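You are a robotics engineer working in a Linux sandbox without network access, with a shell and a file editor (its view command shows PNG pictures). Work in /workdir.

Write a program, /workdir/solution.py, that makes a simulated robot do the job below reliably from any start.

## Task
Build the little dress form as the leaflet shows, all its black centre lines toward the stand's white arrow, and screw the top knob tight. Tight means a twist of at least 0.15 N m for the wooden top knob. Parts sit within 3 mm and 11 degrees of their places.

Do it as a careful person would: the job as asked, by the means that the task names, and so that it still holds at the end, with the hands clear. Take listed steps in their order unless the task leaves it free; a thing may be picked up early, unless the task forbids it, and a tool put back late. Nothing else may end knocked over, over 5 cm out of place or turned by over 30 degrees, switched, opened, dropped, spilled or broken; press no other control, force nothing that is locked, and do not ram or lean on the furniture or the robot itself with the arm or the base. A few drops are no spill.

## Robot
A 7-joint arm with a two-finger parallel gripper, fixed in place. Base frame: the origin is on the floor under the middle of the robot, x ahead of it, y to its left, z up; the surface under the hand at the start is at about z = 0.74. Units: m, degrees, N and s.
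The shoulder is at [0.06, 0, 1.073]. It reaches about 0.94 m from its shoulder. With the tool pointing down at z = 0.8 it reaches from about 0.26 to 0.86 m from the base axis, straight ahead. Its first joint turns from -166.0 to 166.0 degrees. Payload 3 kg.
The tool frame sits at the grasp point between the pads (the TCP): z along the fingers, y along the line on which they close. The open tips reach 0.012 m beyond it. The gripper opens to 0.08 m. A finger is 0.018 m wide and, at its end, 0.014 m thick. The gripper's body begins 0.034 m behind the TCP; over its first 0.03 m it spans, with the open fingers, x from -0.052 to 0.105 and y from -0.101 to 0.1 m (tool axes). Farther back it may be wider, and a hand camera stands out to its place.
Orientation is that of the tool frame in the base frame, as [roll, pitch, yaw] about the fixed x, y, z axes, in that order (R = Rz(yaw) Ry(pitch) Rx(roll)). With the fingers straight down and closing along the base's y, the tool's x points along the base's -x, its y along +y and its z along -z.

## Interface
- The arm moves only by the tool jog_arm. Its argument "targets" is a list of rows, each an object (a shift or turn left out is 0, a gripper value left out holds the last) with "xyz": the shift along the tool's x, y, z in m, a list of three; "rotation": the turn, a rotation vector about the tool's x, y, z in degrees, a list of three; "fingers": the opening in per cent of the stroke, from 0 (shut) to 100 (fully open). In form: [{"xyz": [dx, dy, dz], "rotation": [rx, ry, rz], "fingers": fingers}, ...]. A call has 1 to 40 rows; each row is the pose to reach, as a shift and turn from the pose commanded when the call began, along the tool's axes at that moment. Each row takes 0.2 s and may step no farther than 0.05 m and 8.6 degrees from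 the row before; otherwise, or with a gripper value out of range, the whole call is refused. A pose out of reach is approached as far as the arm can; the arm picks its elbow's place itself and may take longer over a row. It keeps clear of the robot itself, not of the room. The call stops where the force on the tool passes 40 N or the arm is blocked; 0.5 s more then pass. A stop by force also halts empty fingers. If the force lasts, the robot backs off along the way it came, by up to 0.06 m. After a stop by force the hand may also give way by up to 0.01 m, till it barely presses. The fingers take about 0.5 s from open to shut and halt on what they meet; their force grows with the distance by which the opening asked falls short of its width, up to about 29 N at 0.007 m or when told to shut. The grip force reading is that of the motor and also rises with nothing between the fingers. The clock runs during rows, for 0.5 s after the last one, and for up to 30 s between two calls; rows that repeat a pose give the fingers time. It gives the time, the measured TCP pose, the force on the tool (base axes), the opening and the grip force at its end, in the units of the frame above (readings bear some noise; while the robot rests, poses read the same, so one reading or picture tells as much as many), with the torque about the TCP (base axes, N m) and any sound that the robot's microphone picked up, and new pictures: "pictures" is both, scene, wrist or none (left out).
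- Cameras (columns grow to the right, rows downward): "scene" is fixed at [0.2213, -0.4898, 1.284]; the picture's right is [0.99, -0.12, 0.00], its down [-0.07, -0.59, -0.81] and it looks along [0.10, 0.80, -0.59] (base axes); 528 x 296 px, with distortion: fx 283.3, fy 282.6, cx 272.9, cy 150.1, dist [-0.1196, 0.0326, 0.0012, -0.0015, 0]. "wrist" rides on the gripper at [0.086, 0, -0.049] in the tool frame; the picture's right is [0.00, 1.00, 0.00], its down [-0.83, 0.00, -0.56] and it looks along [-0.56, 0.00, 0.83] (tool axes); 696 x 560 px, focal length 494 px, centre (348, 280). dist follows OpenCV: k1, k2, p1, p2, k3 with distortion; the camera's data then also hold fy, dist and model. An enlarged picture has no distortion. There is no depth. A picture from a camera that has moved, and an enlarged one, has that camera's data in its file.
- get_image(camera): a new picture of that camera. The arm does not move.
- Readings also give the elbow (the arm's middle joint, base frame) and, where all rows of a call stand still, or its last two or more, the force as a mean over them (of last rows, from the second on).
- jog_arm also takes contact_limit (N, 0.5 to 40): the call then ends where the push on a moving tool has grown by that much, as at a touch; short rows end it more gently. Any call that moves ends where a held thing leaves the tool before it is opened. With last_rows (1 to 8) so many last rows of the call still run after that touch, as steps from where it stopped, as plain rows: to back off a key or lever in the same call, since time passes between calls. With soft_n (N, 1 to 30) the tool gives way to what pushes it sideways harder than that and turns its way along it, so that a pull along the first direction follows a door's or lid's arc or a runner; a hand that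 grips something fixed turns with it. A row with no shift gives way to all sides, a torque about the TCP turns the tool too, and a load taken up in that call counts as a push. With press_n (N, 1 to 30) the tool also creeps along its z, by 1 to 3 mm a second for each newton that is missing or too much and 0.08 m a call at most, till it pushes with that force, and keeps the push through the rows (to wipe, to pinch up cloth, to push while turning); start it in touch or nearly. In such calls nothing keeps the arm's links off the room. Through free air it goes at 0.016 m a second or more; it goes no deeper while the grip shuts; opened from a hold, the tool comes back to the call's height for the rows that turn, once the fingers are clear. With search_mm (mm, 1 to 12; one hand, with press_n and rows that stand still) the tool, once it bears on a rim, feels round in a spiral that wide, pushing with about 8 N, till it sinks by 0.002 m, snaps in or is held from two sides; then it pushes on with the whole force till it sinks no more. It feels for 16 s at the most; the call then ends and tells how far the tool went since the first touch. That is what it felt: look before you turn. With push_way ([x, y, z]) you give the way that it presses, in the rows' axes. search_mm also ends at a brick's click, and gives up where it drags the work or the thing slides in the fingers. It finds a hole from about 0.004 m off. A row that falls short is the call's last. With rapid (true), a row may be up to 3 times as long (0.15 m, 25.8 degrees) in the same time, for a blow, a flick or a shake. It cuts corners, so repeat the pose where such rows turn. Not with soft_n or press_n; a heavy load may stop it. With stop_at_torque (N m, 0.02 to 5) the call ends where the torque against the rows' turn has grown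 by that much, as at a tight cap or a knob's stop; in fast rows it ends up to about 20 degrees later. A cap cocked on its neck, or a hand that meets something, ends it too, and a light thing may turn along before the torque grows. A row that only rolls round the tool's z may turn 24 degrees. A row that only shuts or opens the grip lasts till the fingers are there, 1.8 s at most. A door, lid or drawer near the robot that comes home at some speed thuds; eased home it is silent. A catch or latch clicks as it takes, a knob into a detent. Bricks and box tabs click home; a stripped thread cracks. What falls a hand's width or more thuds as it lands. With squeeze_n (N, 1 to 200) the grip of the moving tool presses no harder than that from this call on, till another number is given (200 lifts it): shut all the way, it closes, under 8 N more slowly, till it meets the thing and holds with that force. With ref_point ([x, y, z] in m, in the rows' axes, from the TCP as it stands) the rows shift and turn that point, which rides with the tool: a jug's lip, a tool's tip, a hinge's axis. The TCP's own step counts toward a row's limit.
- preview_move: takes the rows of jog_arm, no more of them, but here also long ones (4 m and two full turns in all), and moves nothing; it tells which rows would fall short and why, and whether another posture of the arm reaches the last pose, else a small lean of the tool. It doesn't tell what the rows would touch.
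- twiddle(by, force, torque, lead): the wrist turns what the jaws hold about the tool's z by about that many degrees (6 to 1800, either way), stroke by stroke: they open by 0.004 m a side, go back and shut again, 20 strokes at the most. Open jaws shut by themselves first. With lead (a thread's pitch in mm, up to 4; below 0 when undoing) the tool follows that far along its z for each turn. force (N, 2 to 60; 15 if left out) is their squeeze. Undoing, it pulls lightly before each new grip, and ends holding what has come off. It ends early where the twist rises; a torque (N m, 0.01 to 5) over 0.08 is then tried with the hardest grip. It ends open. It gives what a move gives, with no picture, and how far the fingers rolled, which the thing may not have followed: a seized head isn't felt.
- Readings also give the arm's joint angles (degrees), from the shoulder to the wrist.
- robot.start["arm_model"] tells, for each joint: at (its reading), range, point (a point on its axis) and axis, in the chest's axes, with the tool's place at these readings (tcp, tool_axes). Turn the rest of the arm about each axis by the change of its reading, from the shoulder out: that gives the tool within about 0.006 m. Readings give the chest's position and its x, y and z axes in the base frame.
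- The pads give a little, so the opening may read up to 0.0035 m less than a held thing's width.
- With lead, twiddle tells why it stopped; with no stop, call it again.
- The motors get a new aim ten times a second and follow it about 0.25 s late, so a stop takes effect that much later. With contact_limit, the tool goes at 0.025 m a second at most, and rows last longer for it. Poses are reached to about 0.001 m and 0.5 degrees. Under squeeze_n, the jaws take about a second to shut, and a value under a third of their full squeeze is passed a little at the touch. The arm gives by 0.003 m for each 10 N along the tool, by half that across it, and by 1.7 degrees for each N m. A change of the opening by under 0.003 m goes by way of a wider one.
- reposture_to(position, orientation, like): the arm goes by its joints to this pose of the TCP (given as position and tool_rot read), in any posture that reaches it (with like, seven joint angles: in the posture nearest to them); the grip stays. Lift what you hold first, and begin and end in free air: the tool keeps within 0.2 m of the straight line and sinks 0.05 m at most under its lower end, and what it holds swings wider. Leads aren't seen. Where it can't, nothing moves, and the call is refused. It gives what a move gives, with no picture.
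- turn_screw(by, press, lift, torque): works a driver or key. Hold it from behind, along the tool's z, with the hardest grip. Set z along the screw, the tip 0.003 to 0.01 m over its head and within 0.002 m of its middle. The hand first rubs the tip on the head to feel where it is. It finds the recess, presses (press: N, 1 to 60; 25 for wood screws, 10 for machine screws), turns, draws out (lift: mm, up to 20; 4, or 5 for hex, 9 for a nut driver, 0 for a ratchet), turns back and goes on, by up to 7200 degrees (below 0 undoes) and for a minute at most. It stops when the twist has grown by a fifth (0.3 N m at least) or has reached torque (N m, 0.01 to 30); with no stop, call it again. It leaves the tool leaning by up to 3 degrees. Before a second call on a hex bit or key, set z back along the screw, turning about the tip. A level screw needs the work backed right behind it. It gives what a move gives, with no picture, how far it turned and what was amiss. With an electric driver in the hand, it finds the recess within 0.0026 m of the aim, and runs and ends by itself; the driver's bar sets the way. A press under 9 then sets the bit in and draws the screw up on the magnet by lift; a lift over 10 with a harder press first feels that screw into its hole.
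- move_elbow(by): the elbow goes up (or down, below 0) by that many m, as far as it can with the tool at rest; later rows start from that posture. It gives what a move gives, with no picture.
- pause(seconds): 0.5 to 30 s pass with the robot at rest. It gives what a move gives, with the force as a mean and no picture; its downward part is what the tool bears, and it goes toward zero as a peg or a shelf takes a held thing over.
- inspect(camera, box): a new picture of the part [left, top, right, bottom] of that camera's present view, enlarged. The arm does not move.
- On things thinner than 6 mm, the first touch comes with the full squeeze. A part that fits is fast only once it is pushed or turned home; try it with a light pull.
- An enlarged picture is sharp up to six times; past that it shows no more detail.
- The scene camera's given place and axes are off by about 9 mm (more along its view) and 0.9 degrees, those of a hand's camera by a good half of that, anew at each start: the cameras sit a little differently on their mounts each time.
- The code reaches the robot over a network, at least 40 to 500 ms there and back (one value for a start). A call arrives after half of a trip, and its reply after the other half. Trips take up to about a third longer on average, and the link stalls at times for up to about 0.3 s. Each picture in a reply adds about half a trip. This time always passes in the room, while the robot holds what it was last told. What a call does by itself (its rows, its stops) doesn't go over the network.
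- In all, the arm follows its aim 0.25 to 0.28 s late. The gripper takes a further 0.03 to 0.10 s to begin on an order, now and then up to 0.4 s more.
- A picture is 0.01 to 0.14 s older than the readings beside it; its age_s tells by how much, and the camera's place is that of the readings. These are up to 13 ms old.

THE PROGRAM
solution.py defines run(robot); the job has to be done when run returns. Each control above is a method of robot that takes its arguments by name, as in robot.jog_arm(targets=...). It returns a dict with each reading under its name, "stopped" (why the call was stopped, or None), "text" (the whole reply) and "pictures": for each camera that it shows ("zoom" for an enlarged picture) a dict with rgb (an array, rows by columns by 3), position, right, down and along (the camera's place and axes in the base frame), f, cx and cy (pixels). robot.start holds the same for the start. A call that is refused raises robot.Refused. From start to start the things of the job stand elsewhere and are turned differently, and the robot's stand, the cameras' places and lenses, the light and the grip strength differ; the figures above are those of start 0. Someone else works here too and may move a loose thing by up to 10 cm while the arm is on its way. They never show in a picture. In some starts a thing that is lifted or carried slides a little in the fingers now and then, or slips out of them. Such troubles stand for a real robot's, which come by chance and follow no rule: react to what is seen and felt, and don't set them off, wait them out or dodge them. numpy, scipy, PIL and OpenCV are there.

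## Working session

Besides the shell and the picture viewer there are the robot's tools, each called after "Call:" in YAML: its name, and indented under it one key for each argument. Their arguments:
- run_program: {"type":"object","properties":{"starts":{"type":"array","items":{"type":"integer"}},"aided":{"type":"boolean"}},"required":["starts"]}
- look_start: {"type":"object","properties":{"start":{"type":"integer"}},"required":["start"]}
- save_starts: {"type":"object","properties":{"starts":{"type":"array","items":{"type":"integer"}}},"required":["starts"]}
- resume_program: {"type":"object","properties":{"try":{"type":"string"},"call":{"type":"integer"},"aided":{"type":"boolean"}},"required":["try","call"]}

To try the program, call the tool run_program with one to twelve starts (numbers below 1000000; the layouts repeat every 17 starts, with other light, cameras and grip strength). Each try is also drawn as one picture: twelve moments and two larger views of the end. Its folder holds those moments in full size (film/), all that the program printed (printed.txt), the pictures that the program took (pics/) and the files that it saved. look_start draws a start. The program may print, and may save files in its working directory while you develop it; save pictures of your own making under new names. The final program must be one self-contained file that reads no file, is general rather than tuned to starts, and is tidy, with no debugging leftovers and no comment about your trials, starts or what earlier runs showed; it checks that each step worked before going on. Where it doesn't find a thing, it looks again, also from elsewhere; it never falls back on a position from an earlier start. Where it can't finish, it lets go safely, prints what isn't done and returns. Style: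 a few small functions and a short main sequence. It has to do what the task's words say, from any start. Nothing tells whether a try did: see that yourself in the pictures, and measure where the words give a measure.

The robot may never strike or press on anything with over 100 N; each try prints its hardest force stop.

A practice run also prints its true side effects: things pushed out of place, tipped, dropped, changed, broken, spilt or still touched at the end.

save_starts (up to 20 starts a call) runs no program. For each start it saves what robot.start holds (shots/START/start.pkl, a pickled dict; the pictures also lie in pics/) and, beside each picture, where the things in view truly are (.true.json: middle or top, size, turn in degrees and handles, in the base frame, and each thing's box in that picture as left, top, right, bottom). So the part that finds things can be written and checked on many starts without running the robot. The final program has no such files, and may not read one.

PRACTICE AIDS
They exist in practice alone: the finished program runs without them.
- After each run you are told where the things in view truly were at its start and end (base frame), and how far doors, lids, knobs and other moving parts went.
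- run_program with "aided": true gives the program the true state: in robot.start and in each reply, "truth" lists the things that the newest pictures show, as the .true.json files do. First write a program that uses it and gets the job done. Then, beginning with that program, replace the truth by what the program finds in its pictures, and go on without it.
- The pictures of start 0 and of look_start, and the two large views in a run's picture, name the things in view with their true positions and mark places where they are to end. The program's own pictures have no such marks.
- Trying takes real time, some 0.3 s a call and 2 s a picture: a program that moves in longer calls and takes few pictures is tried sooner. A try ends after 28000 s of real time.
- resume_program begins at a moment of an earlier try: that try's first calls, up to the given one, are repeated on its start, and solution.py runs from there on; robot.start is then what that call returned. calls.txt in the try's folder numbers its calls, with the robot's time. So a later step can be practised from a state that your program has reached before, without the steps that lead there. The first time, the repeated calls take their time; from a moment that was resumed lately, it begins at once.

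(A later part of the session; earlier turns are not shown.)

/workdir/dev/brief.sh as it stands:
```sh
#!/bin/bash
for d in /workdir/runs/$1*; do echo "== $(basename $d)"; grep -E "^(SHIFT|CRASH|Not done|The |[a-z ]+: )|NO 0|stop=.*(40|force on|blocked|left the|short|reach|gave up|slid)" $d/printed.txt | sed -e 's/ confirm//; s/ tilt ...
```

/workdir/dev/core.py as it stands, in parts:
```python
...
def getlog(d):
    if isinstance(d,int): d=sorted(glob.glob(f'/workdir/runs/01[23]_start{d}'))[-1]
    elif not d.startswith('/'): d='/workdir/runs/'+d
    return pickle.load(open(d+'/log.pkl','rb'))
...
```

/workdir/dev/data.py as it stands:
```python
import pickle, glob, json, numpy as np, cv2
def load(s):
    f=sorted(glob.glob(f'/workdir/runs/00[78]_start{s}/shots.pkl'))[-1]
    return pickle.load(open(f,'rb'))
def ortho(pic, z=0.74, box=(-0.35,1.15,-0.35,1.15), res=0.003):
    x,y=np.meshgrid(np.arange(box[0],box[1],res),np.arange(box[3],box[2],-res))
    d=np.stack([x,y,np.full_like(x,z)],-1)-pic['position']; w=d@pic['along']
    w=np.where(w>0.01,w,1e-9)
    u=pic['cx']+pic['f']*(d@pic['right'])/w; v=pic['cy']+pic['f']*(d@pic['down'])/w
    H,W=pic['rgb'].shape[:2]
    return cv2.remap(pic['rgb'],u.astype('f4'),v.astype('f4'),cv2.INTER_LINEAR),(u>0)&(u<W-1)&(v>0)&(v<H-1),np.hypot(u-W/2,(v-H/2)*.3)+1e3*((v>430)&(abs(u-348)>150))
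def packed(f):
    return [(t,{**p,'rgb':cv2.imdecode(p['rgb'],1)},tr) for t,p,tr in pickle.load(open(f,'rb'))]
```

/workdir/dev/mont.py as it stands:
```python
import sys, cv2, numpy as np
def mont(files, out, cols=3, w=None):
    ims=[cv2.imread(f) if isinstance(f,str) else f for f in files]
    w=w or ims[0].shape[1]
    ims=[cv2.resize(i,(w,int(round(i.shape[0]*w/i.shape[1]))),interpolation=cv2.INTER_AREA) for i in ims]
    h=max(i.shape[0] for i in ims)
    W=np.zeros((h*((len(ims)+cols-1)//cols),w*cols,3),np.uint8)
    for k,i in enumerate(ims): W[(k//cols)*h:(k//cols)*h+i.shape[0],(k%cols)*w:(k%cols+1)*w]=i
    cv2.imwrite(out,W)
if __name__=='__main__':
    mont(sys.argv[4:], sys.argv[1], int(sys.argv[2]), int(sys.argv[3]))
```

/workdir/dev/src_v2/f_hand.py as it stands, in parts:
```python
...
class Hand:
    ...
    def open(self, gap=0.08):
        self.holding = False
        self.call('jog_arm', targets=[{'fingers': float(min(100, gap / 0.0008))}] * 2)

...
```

Call:
run_program:
  starts: [85,89,96,101,88,91,92,94,97,98]
  aided: true

```text
start 85: the program ran to its end; ended at 1225 s after 528 calls; force stops 0; side effects: form hip was dropped, not set down; form plate was dropped, not set down; form waist was dropped, not set down; picture: runs/027_start85/film.png
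truly, at the start (base frame, m): form stand middle [0.352, 0.226, 0.864], turned 20.0 degrees; brass seat ring middle [0.578, 0.187, 0.751], turned 129.0 degrees; hip section middle [0.341, 0.42, 0.758], turned -126.0 degrees; waist section middle [0.496, 0.074, 0.756], turned 51.0 degrees; rib section middle [0.197, 0.374, 0.754], turned -42.0 degrees; chest section middle [0.674, -0.053, 0.756], turned -64.0 degrees; shoulder section middle [0.495, 0.336, 0.755], turned 92.0 degrees; neck section middle [0.437, 0.451, 0.75], turned -36.0 degrees; steel neck ring middle [0.623, 0.133, 0.751], turned 129.0 degrees; padded arm middle [0.732, 0.202, 0.835], turned -48.0 degrees; padded arm middle [0.691, 0.248, 0.835], turned 132.0 degrees; wooden top knob middle [0.205, 0.529, 0.755], turned 86.0 degrees; ring rest middle [0.599, 0.162, 0.744], turned -51.0 degrees; arm rest middle [0.711, 0.225, 0.82], turned -48.0 degrees
truly, at the end (base frame, m): form stand middle [0.423, 0.224, 0.864], turned 21.0 degrees; hip section middle [0.423, 0.223, 0.814], turned 20.0 degrees; waist section middle [0.423, 0.224, 0.848], turned 20.0 degrees; rib section middle [0.423, 0.223, 0.878], turned 20.0 degrees; chest section middle [0.423, 0.223, 0.907], turned 20.0 degrees; shoulder section middle [0.423, 0.223, 0.938], turned 20.0 degrees; neck section middle [0.423, 0.224, 0.963], turned 18.0 degrees; steel neck ring middle [0.423, 0.223, 0.976], turned 137.0 degrees; padded arm middle [0.369, 0.203, 0.884], turned -160.0 degrees; padded arm middle [0.477, 0.243, 0.884], turned 20.0 degrees; wooden top knob middle [0.423, 0.224, 0.995], turned -77.0 degrees; ring rest middle [0.599, 0.162, 0.744], turned -51.0 degrees; arm rest middle [0.711, 0.225, 0.82], turned -48.0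 degrees

start 89: the program ran to its end; ended at 863 s after 329 calls; force stops 0; side effects: none; picture: runs/027_start89/film.png
truly, at the start (base frame, m): form stand middle [0.153, 0.466, 0.864], turned 35.0 degrees; brass seat ring middle [0.354, 0.445, 0.751], turned 158.0 degrees; hip section middle [-0.033, 0.511, 0.758], turned -135.0 degrees; waist section middle [0.553, 0.316, 0.756], turned 180.0 degrees; rib section middle [-0.161, 0.527, 0.754], turned -118.0 degrees; chest section middle [0.6, 0.422, 0.756], turned 66.0 degrees; shoulder section middle [0.299, 0.67, 0.755], turned 48.0 degrees; neck section middle [0.009, 0.402, 0.75], turned 45.0 degrees; steel neck ring middle [0.419, 0.419, 0.751], turned 158.0 degrees; padded arm middle [0.498, 0.57, 0.835], turned -6.0 degrees; padded arm middle [0.436, 0.577, 0.835], turned 174.0 degrees; wooden top knob middle [0.449, 0.328, 0.755], turned 49.0 degrees; ring rest middle [0.384, 0.433, 0.744], turned -22.0 degrees
truly, at the end (base frame, m): form stand middle [0.154, 0.465, 0.864], turned 35.0 degrees; hip section middle [0.154, 0.466, 0.814], turned 35.0 degrees; waist section middle [0.154, 0.465, 0.848], turned 35.0 degrees; chest section middle [0.154, 0.466, 0.908], turned 34.0 degrees; shoulder section middle [0.154, 0.466, 0.938], turned 34.0 degrees; neck section middle [0.154, 0.466, 0.963], turned 32.0 degrees; steel neck ring middle [0.154, 0.466, 0.976], turned 0.0 degrees; padded arm middle [0.106, 0.433, 0.884], turned -146.0 degrees; padded arm middle [0.202, 0.498, 0.884], turned 34.0 degrees; wooden top knob middle [0.154, 0.465, 0.995], turned 151.0 degrees; dress form leaflet middle [-0.023, 0.719, 0.873], turned 1.0 degrees; ring rest middle [0.384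, 0.433, 0.744], turned -22.0 degrees; arm rest middle [0.467, 0.573, 0.82], turned -6.0 degrees

start 96: the program ran to its end; ended at 998 s after 436 calls; force stops 0; side effects: none; picture: runs/027_start96/film.png
truly, at the start (base frame, m): form stand middle [0.472, 0.338, 0.864], turned -126.0 degrees; brass seat ring middle [0.592, 0.191, 0.751], turned 148.0 degrees; hip section middle [0.35, 0.207, 0.758], turned 11.0 degrees; waist section middle [0.656, 0.386, 0.756], turned -26.0 degrees; rib section middle [0.263, 0.335, 0.754], turned 73.0 degrees; chest section middle [0.517, 0.098, 0.756], turned -7.0 degrees; shoulder section middle [0.178, 0.612, 0.755], turned 69.0 degrees; neck section middle [0.317, 0.514, 0.75], turned -111.0 degrees; steel neck ring middle [0.651, 0.155, 0.751], turned 148.0 degrees; padded arm middle [0.761, 0.256, 0.835], turned -20.0 degrees; padded arm middle [0.702, 0.277, 0.835], turned 160.0 degrees; wooden top knob middle [0.376, 0.399, 0.755], turned -140.0 degrees; ring rest middle [0.619, 0.174, 0.744], turned -32.0 degrees; arm rest middle [0.731, 0.267, 0.82], turned -20.0 degrees
truly, at the end (base frame, m): form stand middle [0.471, 0.334, 0.864], turned -129.0 degrees; hip section middle [0.471, 0.333, 0.814], turned -129.0 degrees; waist section middle [0.471, 0.334, 0.848], turned -130.0 degrees; rib section middle [0.471, 0.334, 0.878], turned -130.0 degrees; chest section middle [0.471, 0.334, 0.908], turned -131.0 degrees; shoulder section middle [0.471, 0.334, 0.938], turned -131.0 degrees; neck section middle [0.471, 0.334, 0.963], turned -132.0 degrees; steel neck ring middle [0.47, 0.334, 0.976], turned 3.0 degrees; padded arm middle [0.509, 0.377, 0.884], turned 49.0 degrees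; padded arm middle [0.433, 0.29, 0.884], turned -130.0 degrees; wooden top knob middle [0.471, 0.334, 0.995], turned -28.0 degrees; dress form leaflet middle [0.433, 0.646, 0.873], turned -44.0 degrees; arm rest middle [0.731, 0.267, 0.82], turned -20.0 degrees; ring rest middle [0.619, 0.174, 0.744], turned -32.0 degrees

start 101: the program ran to its end; ended at 1035 s after 453 calls; force stops 1, the hardest at 40 N; side effects: form rack tipped; form hip was dropped, not set down; form rack was dropped, not set down; form plate was dropped, not set down; picture: runs/027_start101/film.png
truly, at the start (base frame, m): form stand middle [0.456, 0.276, 0.864], turned -82.0 degrees; brass seat ring middle [0.549, 0.145, 0.751], turned 129.0 degrees; hip section middle [0.293, 0.333, 0.758], turned -123.0 degrees; waist section middle [0.515, 0.024, 0.756], turned -104.0 degrees; rib section middle [0.325, 0.459, 0.754], turned 125.0 degrees; chest section middle [0.675, -0.028, 0.756], turned 171.0 degrees; shoulder section middle [0.13, 0.457, 0.755], turned 16.0 degrees; neck section middle [0.229, 0.419, 0.75], turned 180.0 degrees; steel neck ring middle [0.594, 0.091, 0.751], turned 129.0 degrees; padded arm middle [0.649, 0.184, 0.835], turned -72.0 degrees; padded arm middle [0.63, 0.243, 0.835], turned 108.0 degrees; wooden top knob middle [0.312, 0.225, 0.755], turned 83.0 degrees; ring rest middle [0.57, 0.12, 0.744], turned -51.0 degrees; arm rest middle [0.64, 0.213, 0.82], turned -72.0 degrees
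truly, at the end (base frame, m): form stand middle [0.456, 0.276, 0.864], turned -83.0 degrees; hip section middle [0.456, 0.276, 0.814], turned -83.0 degrees; waist section middle [0.456, 0.275, 0.848], turned -85.0 degrees; rib section middle [0.456, 0.276, 0.878], turned -82.0 degrees; chest section middle [0.456, 0.275, 0.908], turned -83.0 degrees; shoulder section middle [0.456, 0.275, 0.938], turned -83.0 degrees; neck section middle [0.456, 0.275, 0.963], turned -85.0 degrees; steel neck ring middle [0.456, 0.275, 0.976], turned -147.0 degrees; padded arm middle [0.742, 0.204, 0.757], turned 128.0 degrees; padded arm middle [0.463, 0.218, 0.884], turned -83.0 degrees; wooden top knob middle [0.456, 0.276, 0.995], turned -159.0 degrees

start 88: the program ran to its end; ended at 940 s after 374 calls; force stops 0; side effects: none; picture: runs/027_start88/film.png
truly, at the start (base frame, m): form stand middle [0.48, 0.41, 0.864], turned 41.0 degrees; brass seat ring middle [0.455, 0.252, 0.751], turned 135.0 degrees; hip section middle [0.391, 0.187, 0.758], turned -64.0 degrees; waist section middle [0.528, 0.044, 0.756], turned 7.0 degrees; rib section middle [0.302, 0.356, 0.754], turned -30.0 degrees; chest section middle [0.661, 0.155, 0.756], turned -85.0 degrees; shoulder section middle [0.372, 0.487, 0.755], turned 56.0 degrees; neck section middle [0.149, 0.645, 0.75], turned -66.0 degrees; steel neck ring middle [0.505, 0.203, 0.751], turned 135.0 degrees; padded arm middle [0.741, 0.232, 0.835], turned -47.0 degrees; padded arm middle [0.699, 0.277, 0.835], turned 133.0 degrees; wooden top knob middle [0.147, 0.459, 0.755], turned -71.0 degrees; ring rest middle [0.478, 0.229, 0.744], turned -45.0 degrees; arm rest middle [0.72, 0.255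, 0.82], turned -47.0 degrees
truly, at the end (base frame, m): form stand middle [0.48, 0.41, 0.864], turned 41.0 degrees; hip section middle [0.479, 0.41, 0.814], turned 41.0 degrees; waist section middle [0.48, 0.41, 0.848], turned 41.0 degrees; rib section middle [0.48, 0.41, 0.878], turned 39.0 degrees; chest section middle [0.48, 0.41, 0.908], turned 40.0 degrees; shoulder section middle [0.48, 0.41, 0.939], turned 40.0 degrees; neck section middle [0.48, 0.41, 0.963], turned 38.0 degrees; steel neck ring middle [0.479, 0.409, 0.976], turned -24.0 degrees; padded arm middle [0.436, 0.373, 0.884], turned -140.0 degrees; padded arm middle [0.524, 0.447, 0.884], turned 40.0 degrees; wooden top knob middle [0.48, 0.41, 0.995], turned -12.0 degrees; ring rest middle [0.478, 0.229, 0.744], turned -45.0 degrees; arm rest middle [0.72, 0.255, 0.82], turned -47.0 degrees; dress form leaflet middle [0.409, 0.755, 0.873], turned -43.0 degrees

start 91: the program ran to its end; ended at 1048 s after 386 calls; force stops 0; side effects: none; picture: runs/027_start91/film.png
truly, at the start (base frame, m): form stand middle [0.555, 0.48, 0.864], turned -116.0 degrees; brass seat ring middle [0.505, 0.279, 0.751], turned 115.0 degrees; hip section middle [0.354, 0.464, 0.758], turned 142.0 degrees; waist section middle [0.32, 0.341, 0.756], turned 122.0 degrees; rib section middle [0.142, 0.646, 0.754], turned -92.0 degrees; chest section middle [0.747, 0.18, 0.756], turned 101.0 degrees; shoulder section middle [0.367, 0.579, 0.755], turned -45.0 degrees; neck section middle [0.297, 0.664, 0.75], turned 138.0 degrees; steel neck ring middle [0.534, 0.215, 0.751], turned 115.0 degrees; padded arm middle [0.698, 0.352, 0.835], turned -59.0 degrees; padded arm middle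 [0.666, 0.405, 0.835], turned 121.0 degrees; wooden top knob middle [0.385, 0.284, 0.755], turned -99.0 degrees; ring rest middle [0.519, 0.25, 0.744], turned -65.0 degrees
truly, at the end (base frame, m): form stand middle [0.555, 0.481, 0.864], turned -117.0 degrees; hip section middle [0.555, 0.48, 0.814], turned -116.0 degrees; waist section middle [0.555, 0.48, 0.848], turned -117.0 degrees; rib section middle [0.555, 0.481, 0.878], turned -117.0 degrees; chest section middle [0.555, 0.481, 0.908], turned -117.0 degrees; shoulder section middle [0.555, 0.481, 0.938], turned -117.0 degrees; neck section middle [0.555, 0.481, 0.963], turned -119.0 degrees; steel neck ring middle [0.555, 0.48, 0.976], turned -24.0 degrees; padded arm middle [0.58, 0.532, 0.884], turned 63.0 degrees; padded arm middle [0.529, 0.429, 0.884], turned -117.0 degrees; wooden top knob middle [0.555, 0.481, 0.995], turned -104.0 degrees; ring rest middle [0.519, 0.25, 0.744], turned -65.0 degrees

start 92: the program ran to its end; ended at 1120 s after 459 calls; force stops 0; side effects: none; picture: runs/027_start92/film.png
truly, at the start (base frame, m): form stand middle [0.472, 0.108, 0.864], turned -156.0 degrees; brass seat ring middle [0.591, 0.221, 0.751], turned 125.0 degrees; hip section middle [0.335, 0.365, 0.758], turned 176.0 degrees; waist section middle [0.607, 0.019, 0.756], turned -31.0 degrees; rib section middle [0.511, 0.334, 0.754], turned -103.0 degrees; chest section middle [0.783, 0.081, 0.756], turned -154.0 degrees; shoulder section middle [0.374, 0.512, 0.755], turned -114.0 degrees; neck section middle [0.313, 0.255, 0.75], turned -2.0 degrees; steel neck ring middle [0.631, 0.163, 0.751], turned 125.0 degrees; padded arm middle [0.793, 0.226, 0.835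], turned -15.0 degrees; padded arm middle [0.733, 0.243, 0.835], turned 165.0 degrees; wooden top knob middle [0.223, 0.393, 0.755], turned -128.0 degrees; ring rest middle [0.609, 0.194, 0.744], turned -55.0 degrees
truly, at the end (base frame, m): form stand middle [0.477, 0.144, 0.864], turned -153.0 degrees; hip section middle [0.477, 0.144, 0.814], turned -154.0 degrees; waist section middle [0.477, 0.144, 0.848], turned -154.0 degrees; rib section middle [0.477, 0.144, 0.878], turned -154.0 degrees; chest section middle [0.477, 0.144, 0.908], turned -154.0 degrees; shoulder section middle [0.477, 0.145, 0.938], turned -155.0 degrees; neck section middle [0.477, 0.144, 0.963], turned -156.0 degrees; steel neck ring middle [0.478, 0.144, 0.976], turned -8.0 degrees; padded arm middle [0.529, 0.169, 0.884], turned 25.0 degrees; padded arm middle [0.425, 0.12, 0.884], turned -155.0 degrees; wooden top knob middle [0.477, 0.144, 0.995], turned 22.0 degrees; ring rest middle [0.609, 0.194, 0.744], turned -55.0 degrees; arm rest middle [0.747, 0.228, 0.82], turned -15.0 degrees

start 94: the program ran to its end; ended at 1112 s after 462 calls; force stops 0; side effects: none; picture: runs/027_start94/film.png
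truly, at the start (base frame, m): form stand middle [0.537, 0.347, 0.864], turned 56.0 degrees; brass seat ring middle [0.489, 0.159, 0.751], turned 115.0 degrees; hip section middle [0.393, 0.24, 0.758], turned 5.0 degrees; waist section middle [0.652, -0.016, 0.756], turned -102.0 degrees; rib section middle [0.136, 0.486, 0.754], turned 60.0 degrees; chest section middle [0.707, 0.125, 0.756], turned 0.0 degrees; shoulder section middle [0.463, 0.501, 0.755], turned -47.0 degrees; neck section middle [0.313, 0.443, 0.75], turned -136.0 degrees; steel neck ring middle [0.518, 0.095, 0.751], turned 115.0 degrees; padded arm middle [0.801, 0.23, 0.835], turned -8.0 degrees; padded arm middle [0.74, 0.239, 0.835], turned 172.0 degrees; wooden top knob middle [0.447, 0.067, 0.755], turned -41.0 degrees; ring rest middle [0.502, 0.129, 0.744], turned -65.0 degrees
truly, at the end (base frame, m): form stand middle [0.537, 0.346, 0.864], turned 55.0 degrees; hip section middle [0.537, 0.346, 0.814], turned 55.0 degrees; waist section middle [0.537, 0.346, 0.848], turned 55.0 degrees; rib section middle [0.537, 0.346, 0.878], turned 55.0 degrees; chest section middle [0.537, 0.346, 0.907], turned 54.0 degrees; shoulder section middle [0.537, 0.346, 0.938], turned 54.0 degrees; neck section middle [0.537, 0.346, 0.963], turned 52.0 degrees; steel neck ring middle [0.538, 0.347, 0.976], turned -39.0 degrees; padded arm middle [0.503, 0.3, 0.884], turned -126.0 degrees; padded arm middle [0.571, 0.393, 0.884], turned 54.0 degrees; wooden top knob middle [0.537, 0.346, 0.995], turned 116.0 degrees; arm rest middle [0.75, 0.228, 0.82], turned -28.0 degrees; dress form leaflet middle [0.51, 0.656, 0.873], turned -46.0 degrees; ring rest middle [0.502, 0.129, 0.744], turned -65.0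 degrees

start 97: the program ran to its end; ended at 1220 s after 538 calls; force stops 0; side effects: none; picture: runs/027_start97/film.png
truly, at the start (base frame, m): form stand middle [0.33, 0.518, 0.864], turned -118.0 degrees; brass seat ring middle [0.388, 0.385, 0.751], turned 146.0 degrees; hip section middle [0.181, 0.65, 0.758], turned 52.0 degrees; waist section middle [0.685, 0.431, 0.756], turned 115.0 degrees; rib section middle [0.021, 0.647, 0.754], turned 177.0 degrees; chest section middle [0.486, 0.182, 0.756], turned -129.0 degrees; shoulder section middle [0.219, 0.757, 0.755], turned 131.0 degrees; neck section middle [0.241, 0.421, 0.75], turned 69.0 degrees; steel neck ring middle [0.446, 0.346, 0.751], turned 146.0 degrees; padded arm middle [0.534, 0.446, 0.835], turned -81.0 degrees; padded arm middle [0.524, 0.508, 0.835], turned 99.0 degrees; wooden top knob middle [0.375, 0.241, 0.755], turned 1.0 degrees; ring rest middle [0.415, 0.367, 0.744], turned -34.0 degrees; arm rest middle [0.529, 0.477, 0.82], turned -81.0 degrees; dress form leaflet middle [0.356, 0.879, 0.873], turned -45.0 degrees
truly, at the end (base frame, m):

start 98: the program ran to its end; ended at 1374 s after 633 calls; force stops 0; side effects: none; picture: runs/027_start98/film.png
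truly, at the start (base frame, m): form stand middle [0.501, 0.534, 0.864], turned -64.0 degrees; brass seat ring middle [0.421, 0.425, 0.751], turned 139.0 degrees; hip section middle [0.157, 0.719, 0.758], turned -26.0 degrees; waist section middle [0.341, 0.344, 0.756], turned -99.0 degrees; rib section middle [0.248, 0.575, 0.754], turned 170.0 degrees; chest section middle [0.727, 0.327, 0.756], turned -137.0 degrees; shoulder section middle [0.283, 0.448, 0.755], turned -135.0 degrees; neck section middle [0.203, 0.492, 0.75], turned 58.0 degrees; steel neck ring middle [0.474, 0.379, 0.751], turned 139.0 degrees; padded arm middle [0.678, 0.444, 0.835], turned -36.0 degrees; padded arm middle [0.628, 0.48, 0.835], turned 144.0 degrees; wooden top knob middle [0.096, 0.53, 0.755], turned -108.0 degrees
truly, at the end (base frame, m): form stand middle [0.507, 0.528, 0.864], turned -70.0 degrees; hip section middle [0.507, 0.528, 0.814], turned -71.0 degrees; waist section middle [0.507, 0.528, 0.848], turned -72.0 degrees; rib section middle [0.507, 0.528, 0.878], turned -71.0 degrees; chest section middle [0.507, 0.529, 0.908], turned -72.0 degrees; shoulder section middle [0.507, 0.528, 0.939], turned -72.0 degrees; neck section middle [0.507, 0.528, 0.963], turned -73.0 degrees; steel neck ring middle [0.507, 0.528, 0.976], turned -104.0 degrees; padded arm middle [0.654, 0.422, 0.835], turned -56.0 degrees; padded arm middle [0.525, 0.473, 0.884], turned -70.0 degrees; wooden top knob middle [0.507, 0.528, 0.995], turned 86.0 degrees; arm rest middle [0.637, 0.447, 0.82], turned -57.0 degrees; ring rest middle [0.445, 0.404, 0.744], turned -41.0 degrees
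```

```bash
cd /workdir; dev/brief.sh 027
```

```text
== 027_start101
 e4 #44 brass ring v[10] NO 0.29 (456.4,274.2,1009.6) yaw -22.5 tilt 0.4 step [-0. 0. 1.8] [-0. 0. -0.] | err [1.4 0.2] dz 2.6 dyaw -89.5 ttilt 1
 e29 #177 shoulder v[25] NO 0.28 (456.9,276.0,1005.2) yaw -169.7 tilt 0.2 step [0. 0. 0.7] [-0. -0. -0.] | err [-0.1 -1. ] dz 1.2 dyaw 0.3 ttilt 1
 e39 #237 steel ring v[31] NO 0.34 (456.6,277.2,1006.5) yaw 40.9 tilt 0.4 step [ 0. 0. -0.2] [ 0. 0. -0.] | err [ 0.6 -0.8] dz 0.5 dyaw -90.1
second arm: the fingers met something on their way to the second arm
 #386 t=891 {} p=[447.8, 362.3, 1092.8] F=[0.6, 1.9, 0.4] gap=0.0223 j7=-19.7 stop= 7: the force on the tool passed its limit at 40 N (the readings are from after the sto
second arm: the hand did not get through: 7: the force on the tool passed its limit at 40 N (the readings are from after the stop); the commanded pose is now the measured
 e62 #426 arm rest v[58, 59, 60] NO 0.05 (639.1,210.4,740.0) yaw 117.1 step [-2.5 1.3 0. ] [0. 0. 8.6] | err [ 180.1 -223.6] dz 8.0 dyaw 174.1 ttilt 93
 e66 #426 second arm v[58, 59, 60] NO 0.12 (450.9,317.9,948.3) yaw 97.9 tilt 2.2 step [-0. -0.1 -0.7] [ 0. -0. 1.1] | err [-14.1 113.9] dz -0.7 dyaw -179.1 ttilt 2
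 e68 #439 second arm v[62, 63, 64] NO 0.12 (450.9,317.9,947.8) yaw 98.8 tilt 2.2 step [-0.1 -0.1 -1.2] [-0. -0. 2.] | err [-14.3 113.8] dz -1.2 dyaw -178.2 ttilt 2
 e70 #451 second arm v[66, 67, 68] NO 0.11 (450.9,317.8,943.9) yaw 97.4 tilt 2.2 step [ 0. -0. -5.1] [-0. 0. 0.6] | err [-13.9 113.8] dz -5.1 dyaw -179.6 ttilt 2
second arm: it, or the stand, is not to be seen
Not done: second arm.
== 027_start85
SHIFT stand (352.0,226.2,740.0) yaw -69.7 -> (411.5,234.3,740.0) yaw -69.7 tilt 0.0 lift 0.012 lean 0
SHIFTED (410.0,233.3,740.0) yaw -69.3
 e18 #92 brass ring v[20] NO 0.31 (409.4,232.3,1006.7) yaw 170.7 tilt 0.4 step [-0. 0. 1.2] [-0. -0. -0.] | err [ 0.4 -0.7] dz 1.7 dyaw -90.3
SHIFT stand (410.0,233.4,740.0) yaw -68.7 -> (428.0,224.6,740.0) yaw -68.7 tilt 0.0 lift 0.012 lean 0
SHIFTED (428.9,226.4,740.0) yaw -68.1
 e50 #238 chest v[41] NO 0.06 (676.5,-59.0,740.0) yaw -152.0 step [0.3 6.4 0. ] [0. 0. 1.9] | err [33.5 79. ] dz 0.0 dyaw -5.0
chest: the chest is no longer where it was
 e57 #267 chest v[48, 49, 50] NO 0.05 (679.4,-60.3,740.0) yaw -154.9 step [-1.7 8.8 0. ] [ 0. 0. -1.1] | err [36.4 77.7] dz 0.0 dyaw -7.9
steel ring: it does not go onto the post
The dress form is built.
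== 027_start88
 e4 #41 brass ring v[10] NO 0.31 (480.1,412.3,1008.9) yaw 130.8 tilt 0.4 step [-0. 0. 1.1] [-0. 0. -0.] | err [0.1 0.3] dz 0.9 dyaw -90.2
SHIFT shoulder (371.6,487.3,740.0) yaw -33.8 -> (372.5,507.3,740.0) yaw -33.8 tilt 0.0 lift 0 lean 0
SHIFTED (371.9,504.5,740.0) yaw -33.6
 e48 #263 steel ring v[41] NO 0.33 (478.9,410.3,1008.0) yaw 160.4 tilt 0.4 step [-0. -0. 1.4] [-0. -0. 0.] | err [-0.1 -0.7] dz 1.0 dyaw -89.6
The dress form is built.
== 027_start89
 e4 #43 brass ring v[9] NO 0.34 (152.2,466.1,1009.0) yaw -174.3 tilt 0.6 step [0. 0. 1.] [0. 0. 0.] | err [1.2 0.1] dz 1.0 dyaw -90.3 ttilt 1
The dress form is built.
== 027_start91
 e11 #81 stand v[] NO 0.00 (554.6,479.8,740.0) yaw 154.0 step [ 0. -0. 0.] [0. 0. 0.] | err [-0.4 -0.2] dz 0.0 dyaw 0.0
 e35 #214 neck v[30] NO 0.28 (555.0,480.8,1008.8) yaw 155.2 tilt 0.1 step [-0. -0. 0.7] [0. 0. 0.] | err [-0. 0.8] dz 0.8 dyaw 0.2 ttilt 1
 e40 #237 steel ring v[33] NO 0.34 (554.1,480.8,1007.1) yaw 154.7 tilt 0.2 step [ 0. 0. -0.4] [ 0. -0. 0.] | err [ 0.1 -0.2] dz 1.1 dyaw -94.3
SHIFT arm rest (681.9,378.7,740.0) yaw 121.1 -> (682.4,358.7,740.0) yaw 101.1 tilt 0.0 lift 0.012 lean 0
SHIFTED (682.3,357.4,740.0) yaw 100.5
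 e56 #335 first arm v[49] NO 0.36 (533.0,443.2,993.7) yaw -117.0 tilt 0.4 step [-0. 0. -0.6] [-0. -0. -0.] | err [0.1 0.2] dz -0.3 dyaw 1.0
The dress form is built.
== 027_start92
SHIFT stand (471.9,107.5,740.0) yaw 114.5 -> (482.5,146.1,740.0) yaw 114.5 tilt 0.0 lift 0.012 lean 0
SHIFTED (482.8,147.0,740.0) yaw 114.6
 e43 #231 shoulder v[35] NO 0.32 (479.2,145.2,1005.4) yaw 117.8 tilt 0.3 step [-0. -0. 0.2] [ 0. 0. -0.] | err [-0.8 -0.8] dz 0.4 dyaw -0.2 ttilt 1
SHIFT arm rest (764.0,234.7,740.0) yaw 165.1 -> (745.0,228.4,740.0) yaw 165.1 tilt 0.0 lift 0.012 lean 0
SHIFTED (747.3,228.5,740.0) yaw 164.5
The dress form is built.
== 027_start94
 e24 #152 chest v[22] NO 0.30 (537.9,346.5,1005.6) yaw -33.4 tilt 0.2 step [ 0. 0. -1.4] [ 0. 0. -0.] | err [-0.1 -0.5] dz -1.4 dyaw -1.4
SHIFT shoulder (463.0,501.6,740.0) yaw -137.6 -> (437.9,470.4,740.0) yaw -137.6 tilt 0.0 lift 0 lean 0
SHIFTED (441.1,475.8,740.0) yaw -137.1
SHIFT shoulder (441.1,475.8,740.0) yaw -137.1 -> (428.6,460.2,740.0) yaw -137.1 tilt 0.0 lift 0 lean 0
SHIFTED (429.8,460.8,740.0) yaw -137.0
 e57 #309 steel ring v[51] NO 0.33 (538.7,345.6,1007.9) yaw 146.9 tilt 0.4 step [ 0. -0. 0.8] [0. 0. 0.] | err [-0.3 -0.4] dz 0.9 dyaw -90.1
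SHIFT arm rest (770.8,234.7,740.0) yaw 172.2 -> (751.8,228.5,740.0) yaw 152.2 tilt 0.0 lift 0.012 lean 0
SHIFTED (750.8,227.8,740.0) yaw 152.4
The dress form is built.
== 027_start96
 e15 #93 waist v[18] NO 0.10 (668.8,387.3,740.0) yaw -93.7 step [-7. 10.9 0. ] [ 0. 0. 22.1] | err [-44.2 9.3] dz 0.0 dyaw 23.3
waist: the waist is no longer where it was
 e23 #121 waist v[25, 26, 27] NO 0.07 (661.7,382.5,740.0) yaw -91.0 step [0.4 6.6 0. ] [ 0. 0. 24.7] | err [-51.3 4.5] dz 0.0 dyaw 26.0
SHIFT waist (713.2,378.1,740.0) yaw -116.5 -> (661.2,408.1,740.0) yaw -116.5 tilt 0.0 lift 0 lean 8
SHIFTED (669.1,403.9,740.0) yaw -116.4
 e60 #297 neck v[51] NO 0.33 (472.1,337.9,1003.7) yaw 144.2 tilt 0.4 step [-0. 0. -1.] [-0. -0. -0.] | err [-0.9 -1.1] dz 0.7 dyaw 0.2 ttilt 1
 e65 #322 steel ring v[54] NO 0.30 (471.1,337.5,1006.2) yaw 174.6 tilt 0.3 step [-0. -0. -0.6] [ 0. -0. 0.] | err [ 1.1 -0.5] dz 0.2 dyaw -106.4
The dress form is built.
== 027_start97
 e4 #43 brass ring v[9] NO 0.30 (330.3,517.3,1006.4) yaw -177.3 tilt 0.4 step [ 0. 0. -2.] [-0. -0. -0.] | err [0.3 0.3] dz 0.4 dyaw -82.3
 e34 #219 neck v[27] NO 0.29 (329.0,518.3,1009.5) yaw 152.6 tilt 0.5 step [ 0. -0. 0.4] [-0. -0. -0.] | err [0. 0.3] dz -0.5 dyaw -0.4
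 e39 #244 steel ring v[30] NO 0.19 (328.7,519.4,1014.3) yaw 92.1 tilt 0.5 step [0. 0. 5.9] [ 0. -0. -0.] | err [0.7 0.4] dz 5.3 dyaw -89.9 ttilt 1
 e43 #257 knob v[32] NO 0.17 (384.2,243.7,740.0) yaw -77.0 step [-1.4 10.2 0. ] [0. 0. 0.] | err [-14.8 4.7] dz 0.0 dyaw -154.0 ttilt 180
knob: the knob is no longer where it was
 e44 #282 knob v[37, 38, 39] NO 0.12 (379.4,241.6,740.0) yaw -77.0 step [-0.4 5.1 0. ] [0. 0. 0.] | err [-19.6 2.6] dz 0.0 dyaw -154.0 ttilt 180
knob: it does not go onto the post
knob: it does not go onto the post
 e64 #408 knob v[59] NO 0.27 (328.7,517.4,1004.3) yaw 122.2 tilt 0.6 step [-0. -0. -3.5] [-0. 0. -0.] | err [-0.3 0.4] dz -3.7 dyaw -161.8 ttilt 180
knob: it does not go onto the post
knob: it does not go onto the post
knob: it does not go onto the post
Not done: knob, first arm, second arm.
== 027_start98
 e4 #49 brass ring v[9] NO 0.34 (501.8,534.1,1008.8) yaw 176.2 tilt 0.3 step [ 0. 0. -0.2] [-0. -0. 0.] | err [-0.2 0.1] dz 0.8 dyaw -84.8
 #151 t=300 {} p=[607.1, 458.5, 1077.6] F=[-2.1, 2.6, 0.5] gap=0.0 j7=-44.3 stop= 7: the held thing left the tool
chest: it slipped out of the fingers
 #187 t=376 {} p=[689.4, 379.4, 985.7] F=[-1.6, -1.0, 0.9] gap=0.0 j7=-52.9 stop= 10: the held thing left the tool
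chest: it slipped out of the fingers
 e42 #228 chest v[37] NO 0.34 (501.9,532.3,1010.7) yaw -153.3 tilt 0.1 step [ 0. -0. 0.6] [-0. -0. -0.] | err [-0.1 0.3] dz 0.7 dyaw -0.3
 e57 #304 steel ring v[46] NO 0.32 (500.7,534.6,1007.6) yaw 85.9 tilt 0.3 step [-0. 0. 0.9] [0. 0. 0.] | err [-0.3 -0.4] dz 0.6 dyaw -90.1
SHIFT arm rest (652.8,461.5,740.0) yaw 144.3 -> (637.0,449.2,740.0) yaw 124.3 tilt 0.0 lift 0.012 lean 0
SHIFTED (637.3,448.1,740.0) yaw 124.5
second arm: the fingers met something on their way to the second arm
second arm: the fingers met something on their way to the second arm
second arm: the fingers met something on their way to the second arm
second arm: the fingers met something on their way to the second arm
second arm: the fingers met something on their way to the second arm
second arm: the fingers met something on their way to the second arm
Not done: second arm.
```

```bash
cd /workdir; cat > /tmp/a.py <<'EOF'
exec(open('dev/core.py').read())
for d in sorted(glob.glob('/workdir/runs/027*')):
    L=getlog(d); C=L['calls']; print(os.path.basename(d))
    n=0
    for i,(c,a,r) in enumerate(C):
        t=r['text']
        if 'thud' in t or 'sound' in r:
            n+=1
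            if n<7: print('  ',i+1,r['t'],c,str(a)[:50],np.round(r['position'],4),r['finger_gap'],r['contact_force'],r.get('sound'))
print(C[50][2])
EOF
python3 /tmp/a.py; ls runs/027_start85
```

```text
027_start101
   53 128.0 jog_arm {'targets': [{'fingers': 76.25}, {'fingers': 76.25 [0.4576 0.2745 0.9547] 0.0613 [-0.7, 0.5, 0.6] None
   78 173.3 jog_arm {'targets': [{'fingers': 90.0}, {'fingers': 90.0}] [0.4561 0.2751 0.9545] 0.0721 [0.9, -0.4, 0.0] None
   103 215.1 jog_arm {'targets': [{'fingers': 82.5}, {'fingers': 82.5}] [0.4562 0.2758 0.9543] 0.0663 [-0.7, -0.1, 0.2] None
   396 906.8 jog_arm {'targets': [{'fingers': 50.0}, {'fingers': 50.0}] [0.6535 0.1741 0.8853] 0.0399 [0.2, 0.1, -0.1] None
027_start85
   99 229.3 jog_arm {'targets': [{'fingers': 76.25}, {'fingers': 76.25 [0.4107 0.2327 0.9602] 0.0615 [0.5, 0.0, 0.8] None
   177 381.6 jog_arm {'targets': [{'fingers': 90.0}, {'fingers': 90.0}] [0.4288 0.2264 0.9545] 0.0718 [-0.8, 1.2, 0.0] None
   201 417.1 jog_arm {'targets': [{'fingers': 82.5}, {'fingers': 82.5}] [0.4288 0.2265 0.9601] 0.0661 [0.4, 0.3, 0.2] None
027_start88
   47 140.3 jog_arm {'targets': [{'fingers': 76.25}, {'fingers': 76.25 [0.4789 0.4094 0.9544] 0.0614 [0.6, 0.6, -0.2] None
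   72 192.6 jog_arm {'targets': [{'fingers': 90.0}, {'fingers': 90.0}] [0.4799 0.4097 0.9628] 0.0719 [-0.5, -0.5, -0.5] None
   98 245.0 jog_arm {'targets': [{'fingers': 82.5}, {'fingers': 82.5}] [0.4793 0.4111 0.9545] 0.0661 [-0.3, -0.2, 0.1] None
027_start89
   51 134.5 jog_arm {'targets': [{'fingers': 76.25}, {'fingers': 76.25 [0.1549 0.4665 0.9544] 0.061 [-0.3, 0.0, 1.2] None
   73 181.4 jog_arm {'targets': [{'fingers': 90.0}, {'fingers': 90.0}] [0.1541 0.466  0.9545] 0.0719 [1.1, 0.1, -0.2] None
   98 235.2 jog_arm {'targets': [{'fingers': 82.5}, {'fingers': 82.5}] [0.1531 0.4654 0.9545] 0.0657 [-0.2, -0.4, 1.0] None
027_start91
   56 154.3 jog_arm {'targets': [{'fingers': 76.25}, {'fingers': 76.25 [0.5547 0.4776 0.9546] 0.0609 [0.0, 0.1, 1.1] None
   80 207.4 jog_arm {'targets': [{'fingers': 90.0}, {'fingers': 90.0}] [0.554  0.4797 0.9544] 0.0722 [0.2, 1.0, 0.1] None
   115 284.9 jog_arm {'targets': [{'fingers': 82.5}, {'fingers': 82.5}] [0.555  0.4802 0.9621] 0.0659 [0.1, 0.7, -0.8] None
027_start92
   120 278.1 jog_arm {'targets': [{'fingers': 90.0}, {'fingers': 90.0}] [0.4803 0.1449 0.9545] 0.072 [0.0, -0.1, -0.4] None
   154 338.6 jog_arm {'targets': [{'fingers': 82.5}, {'fingers': 82.5}] [0.4794 0.1448 0.9534] 0.0661 [-0.3, 0.8, 0.3] None
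027_start94
   47 133.0 jog_arm {'targets': [{'fingers': 76.25}, {'fingers': 76.25 [0.5375 0.3467 0.9546] 0.0611 [-0.5, 0.5, -0.6] None
   72 182.0 jog_arm {'targets': [{'fingers': 90.0}, {'fingers': 90.0}] [0.5356 0.3451 0.9544] 0.072 [0.2, 0.5, 0.2] None
   103 237.4 jog_arm {'targets': [{'fingers': 82.5}, {'fingers': 82.5}] [0.5364 0.3466 0.9544] 0.0663 [0.5, -0.6, 0.2] None
027_start96
   47 125.9 jog_arm {'targets': [{'fingers': 76.25}, {'fingers': 76.25 [0.4729 0.3375 0.9545] 0.0613 [-0.6, 0.2, -0.1] None
   82 197.6 jog_arm {'targets': [{'fingers': 90.0}, {'fingers': 90.0}] [0.4718 0.3382 0.9545] 0.0719 [0.5, -0.6, 0.2] None
027_start97
   49 134.7 jog_arm {'targets': [{'fingers': 76.25}, {'fingers': 76.25 [0.3294 0.5177 0.9621] 0.0608 [-0.6, 0.1, 0.3] None
   74 186.5 jog_arm {'targets': [{'fingers': 90.0}, {'fingers': 90.0}] [0.3306 0.5185 0.9545] 0.0719 [1.2, 0.3, 1.3] None
   108 265.5 jog_arm {'targets': [{'fingers': 82.5}, {'fingers': 82.5}] [0.3319 0.518  0.9542] 0.0658 [0.8, 0.2, 0.0] None
027_start98
   55 137.4 jog_arm {'targets': [{'fingers': 76.25}, {'fingers': 76.25 [0.5015 0.5344 0.9547] 0.061 [-0.4, 0.5, -0.6] None
   80 183.8 jog_arm {'targets': [{'fingers': 90.0}, {'fingers': 90.0}] [0.5011 0.5345 0.9545] 0.0719 [0.3, 0.0, 0.4] None
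   151 300.2 jog_arm {'targets': [{'xyz': [-0.0036027631273998217, 0.03 [0.6071 0.4585 1.0776] 0.0 [-2.1, 2.6, 0.5] None
{'stopped': None, 'text': "t: 127.1\nposition: [0.5015, 0.5344, 1.001]\ntool_rot: [-179.9, 0.0, -3.7]\ncontact_force: [-0.8, 1.0, -0.2]\nmoment: [-0.01, 0.0, -0.01]\nfinger_gap: 0.044\ngrasp_force: 42.1\njoint angles: [48.7, 29.0, 2.1, 88.0, -1.1, 62.9, -125.2]\nelbow: [0.2047, 0.1718, 1.3085]\njoints allow a turn about the tool's z of: [260.0, -90.0]\nchest position: [-0.0001, 0.0001, 1.073]\nchest axes: [[1.0, 0.0, 0.0], [0.0, 1.0, 0.0], [0.0, 0.0, 1.0]]", 't': 127.1, 'position': [0.5015, 0.5344, 1.001], 'tool_rot': [-179.9, 0.0, -3.7], 'contact_force': [-0.8, 1.0, -0.2], 'moment': [-0.01, 0.0, -0.01], 'finger_gap': 0.044, 'grasp_force': 42.1, 'joint angles': [48.7, 29.0, 2.1, 88.0, -1.1, 62.9, -125.2], 'elbow': [0.2047, 0.1718, 1.3085], "joints allow a turn about the tool's z of": [260.0, -90.0], 'chest position': [-0.0001, 0.0001, 1.073], 'chest axes': [[1.0, 0.0, 0.0], [0.0, 1.0, 0.0], [0.0, 0.0, 1.0]]}
calls.txt
film
film.png
log.pkl
pics
printed.txt
solution.py
```

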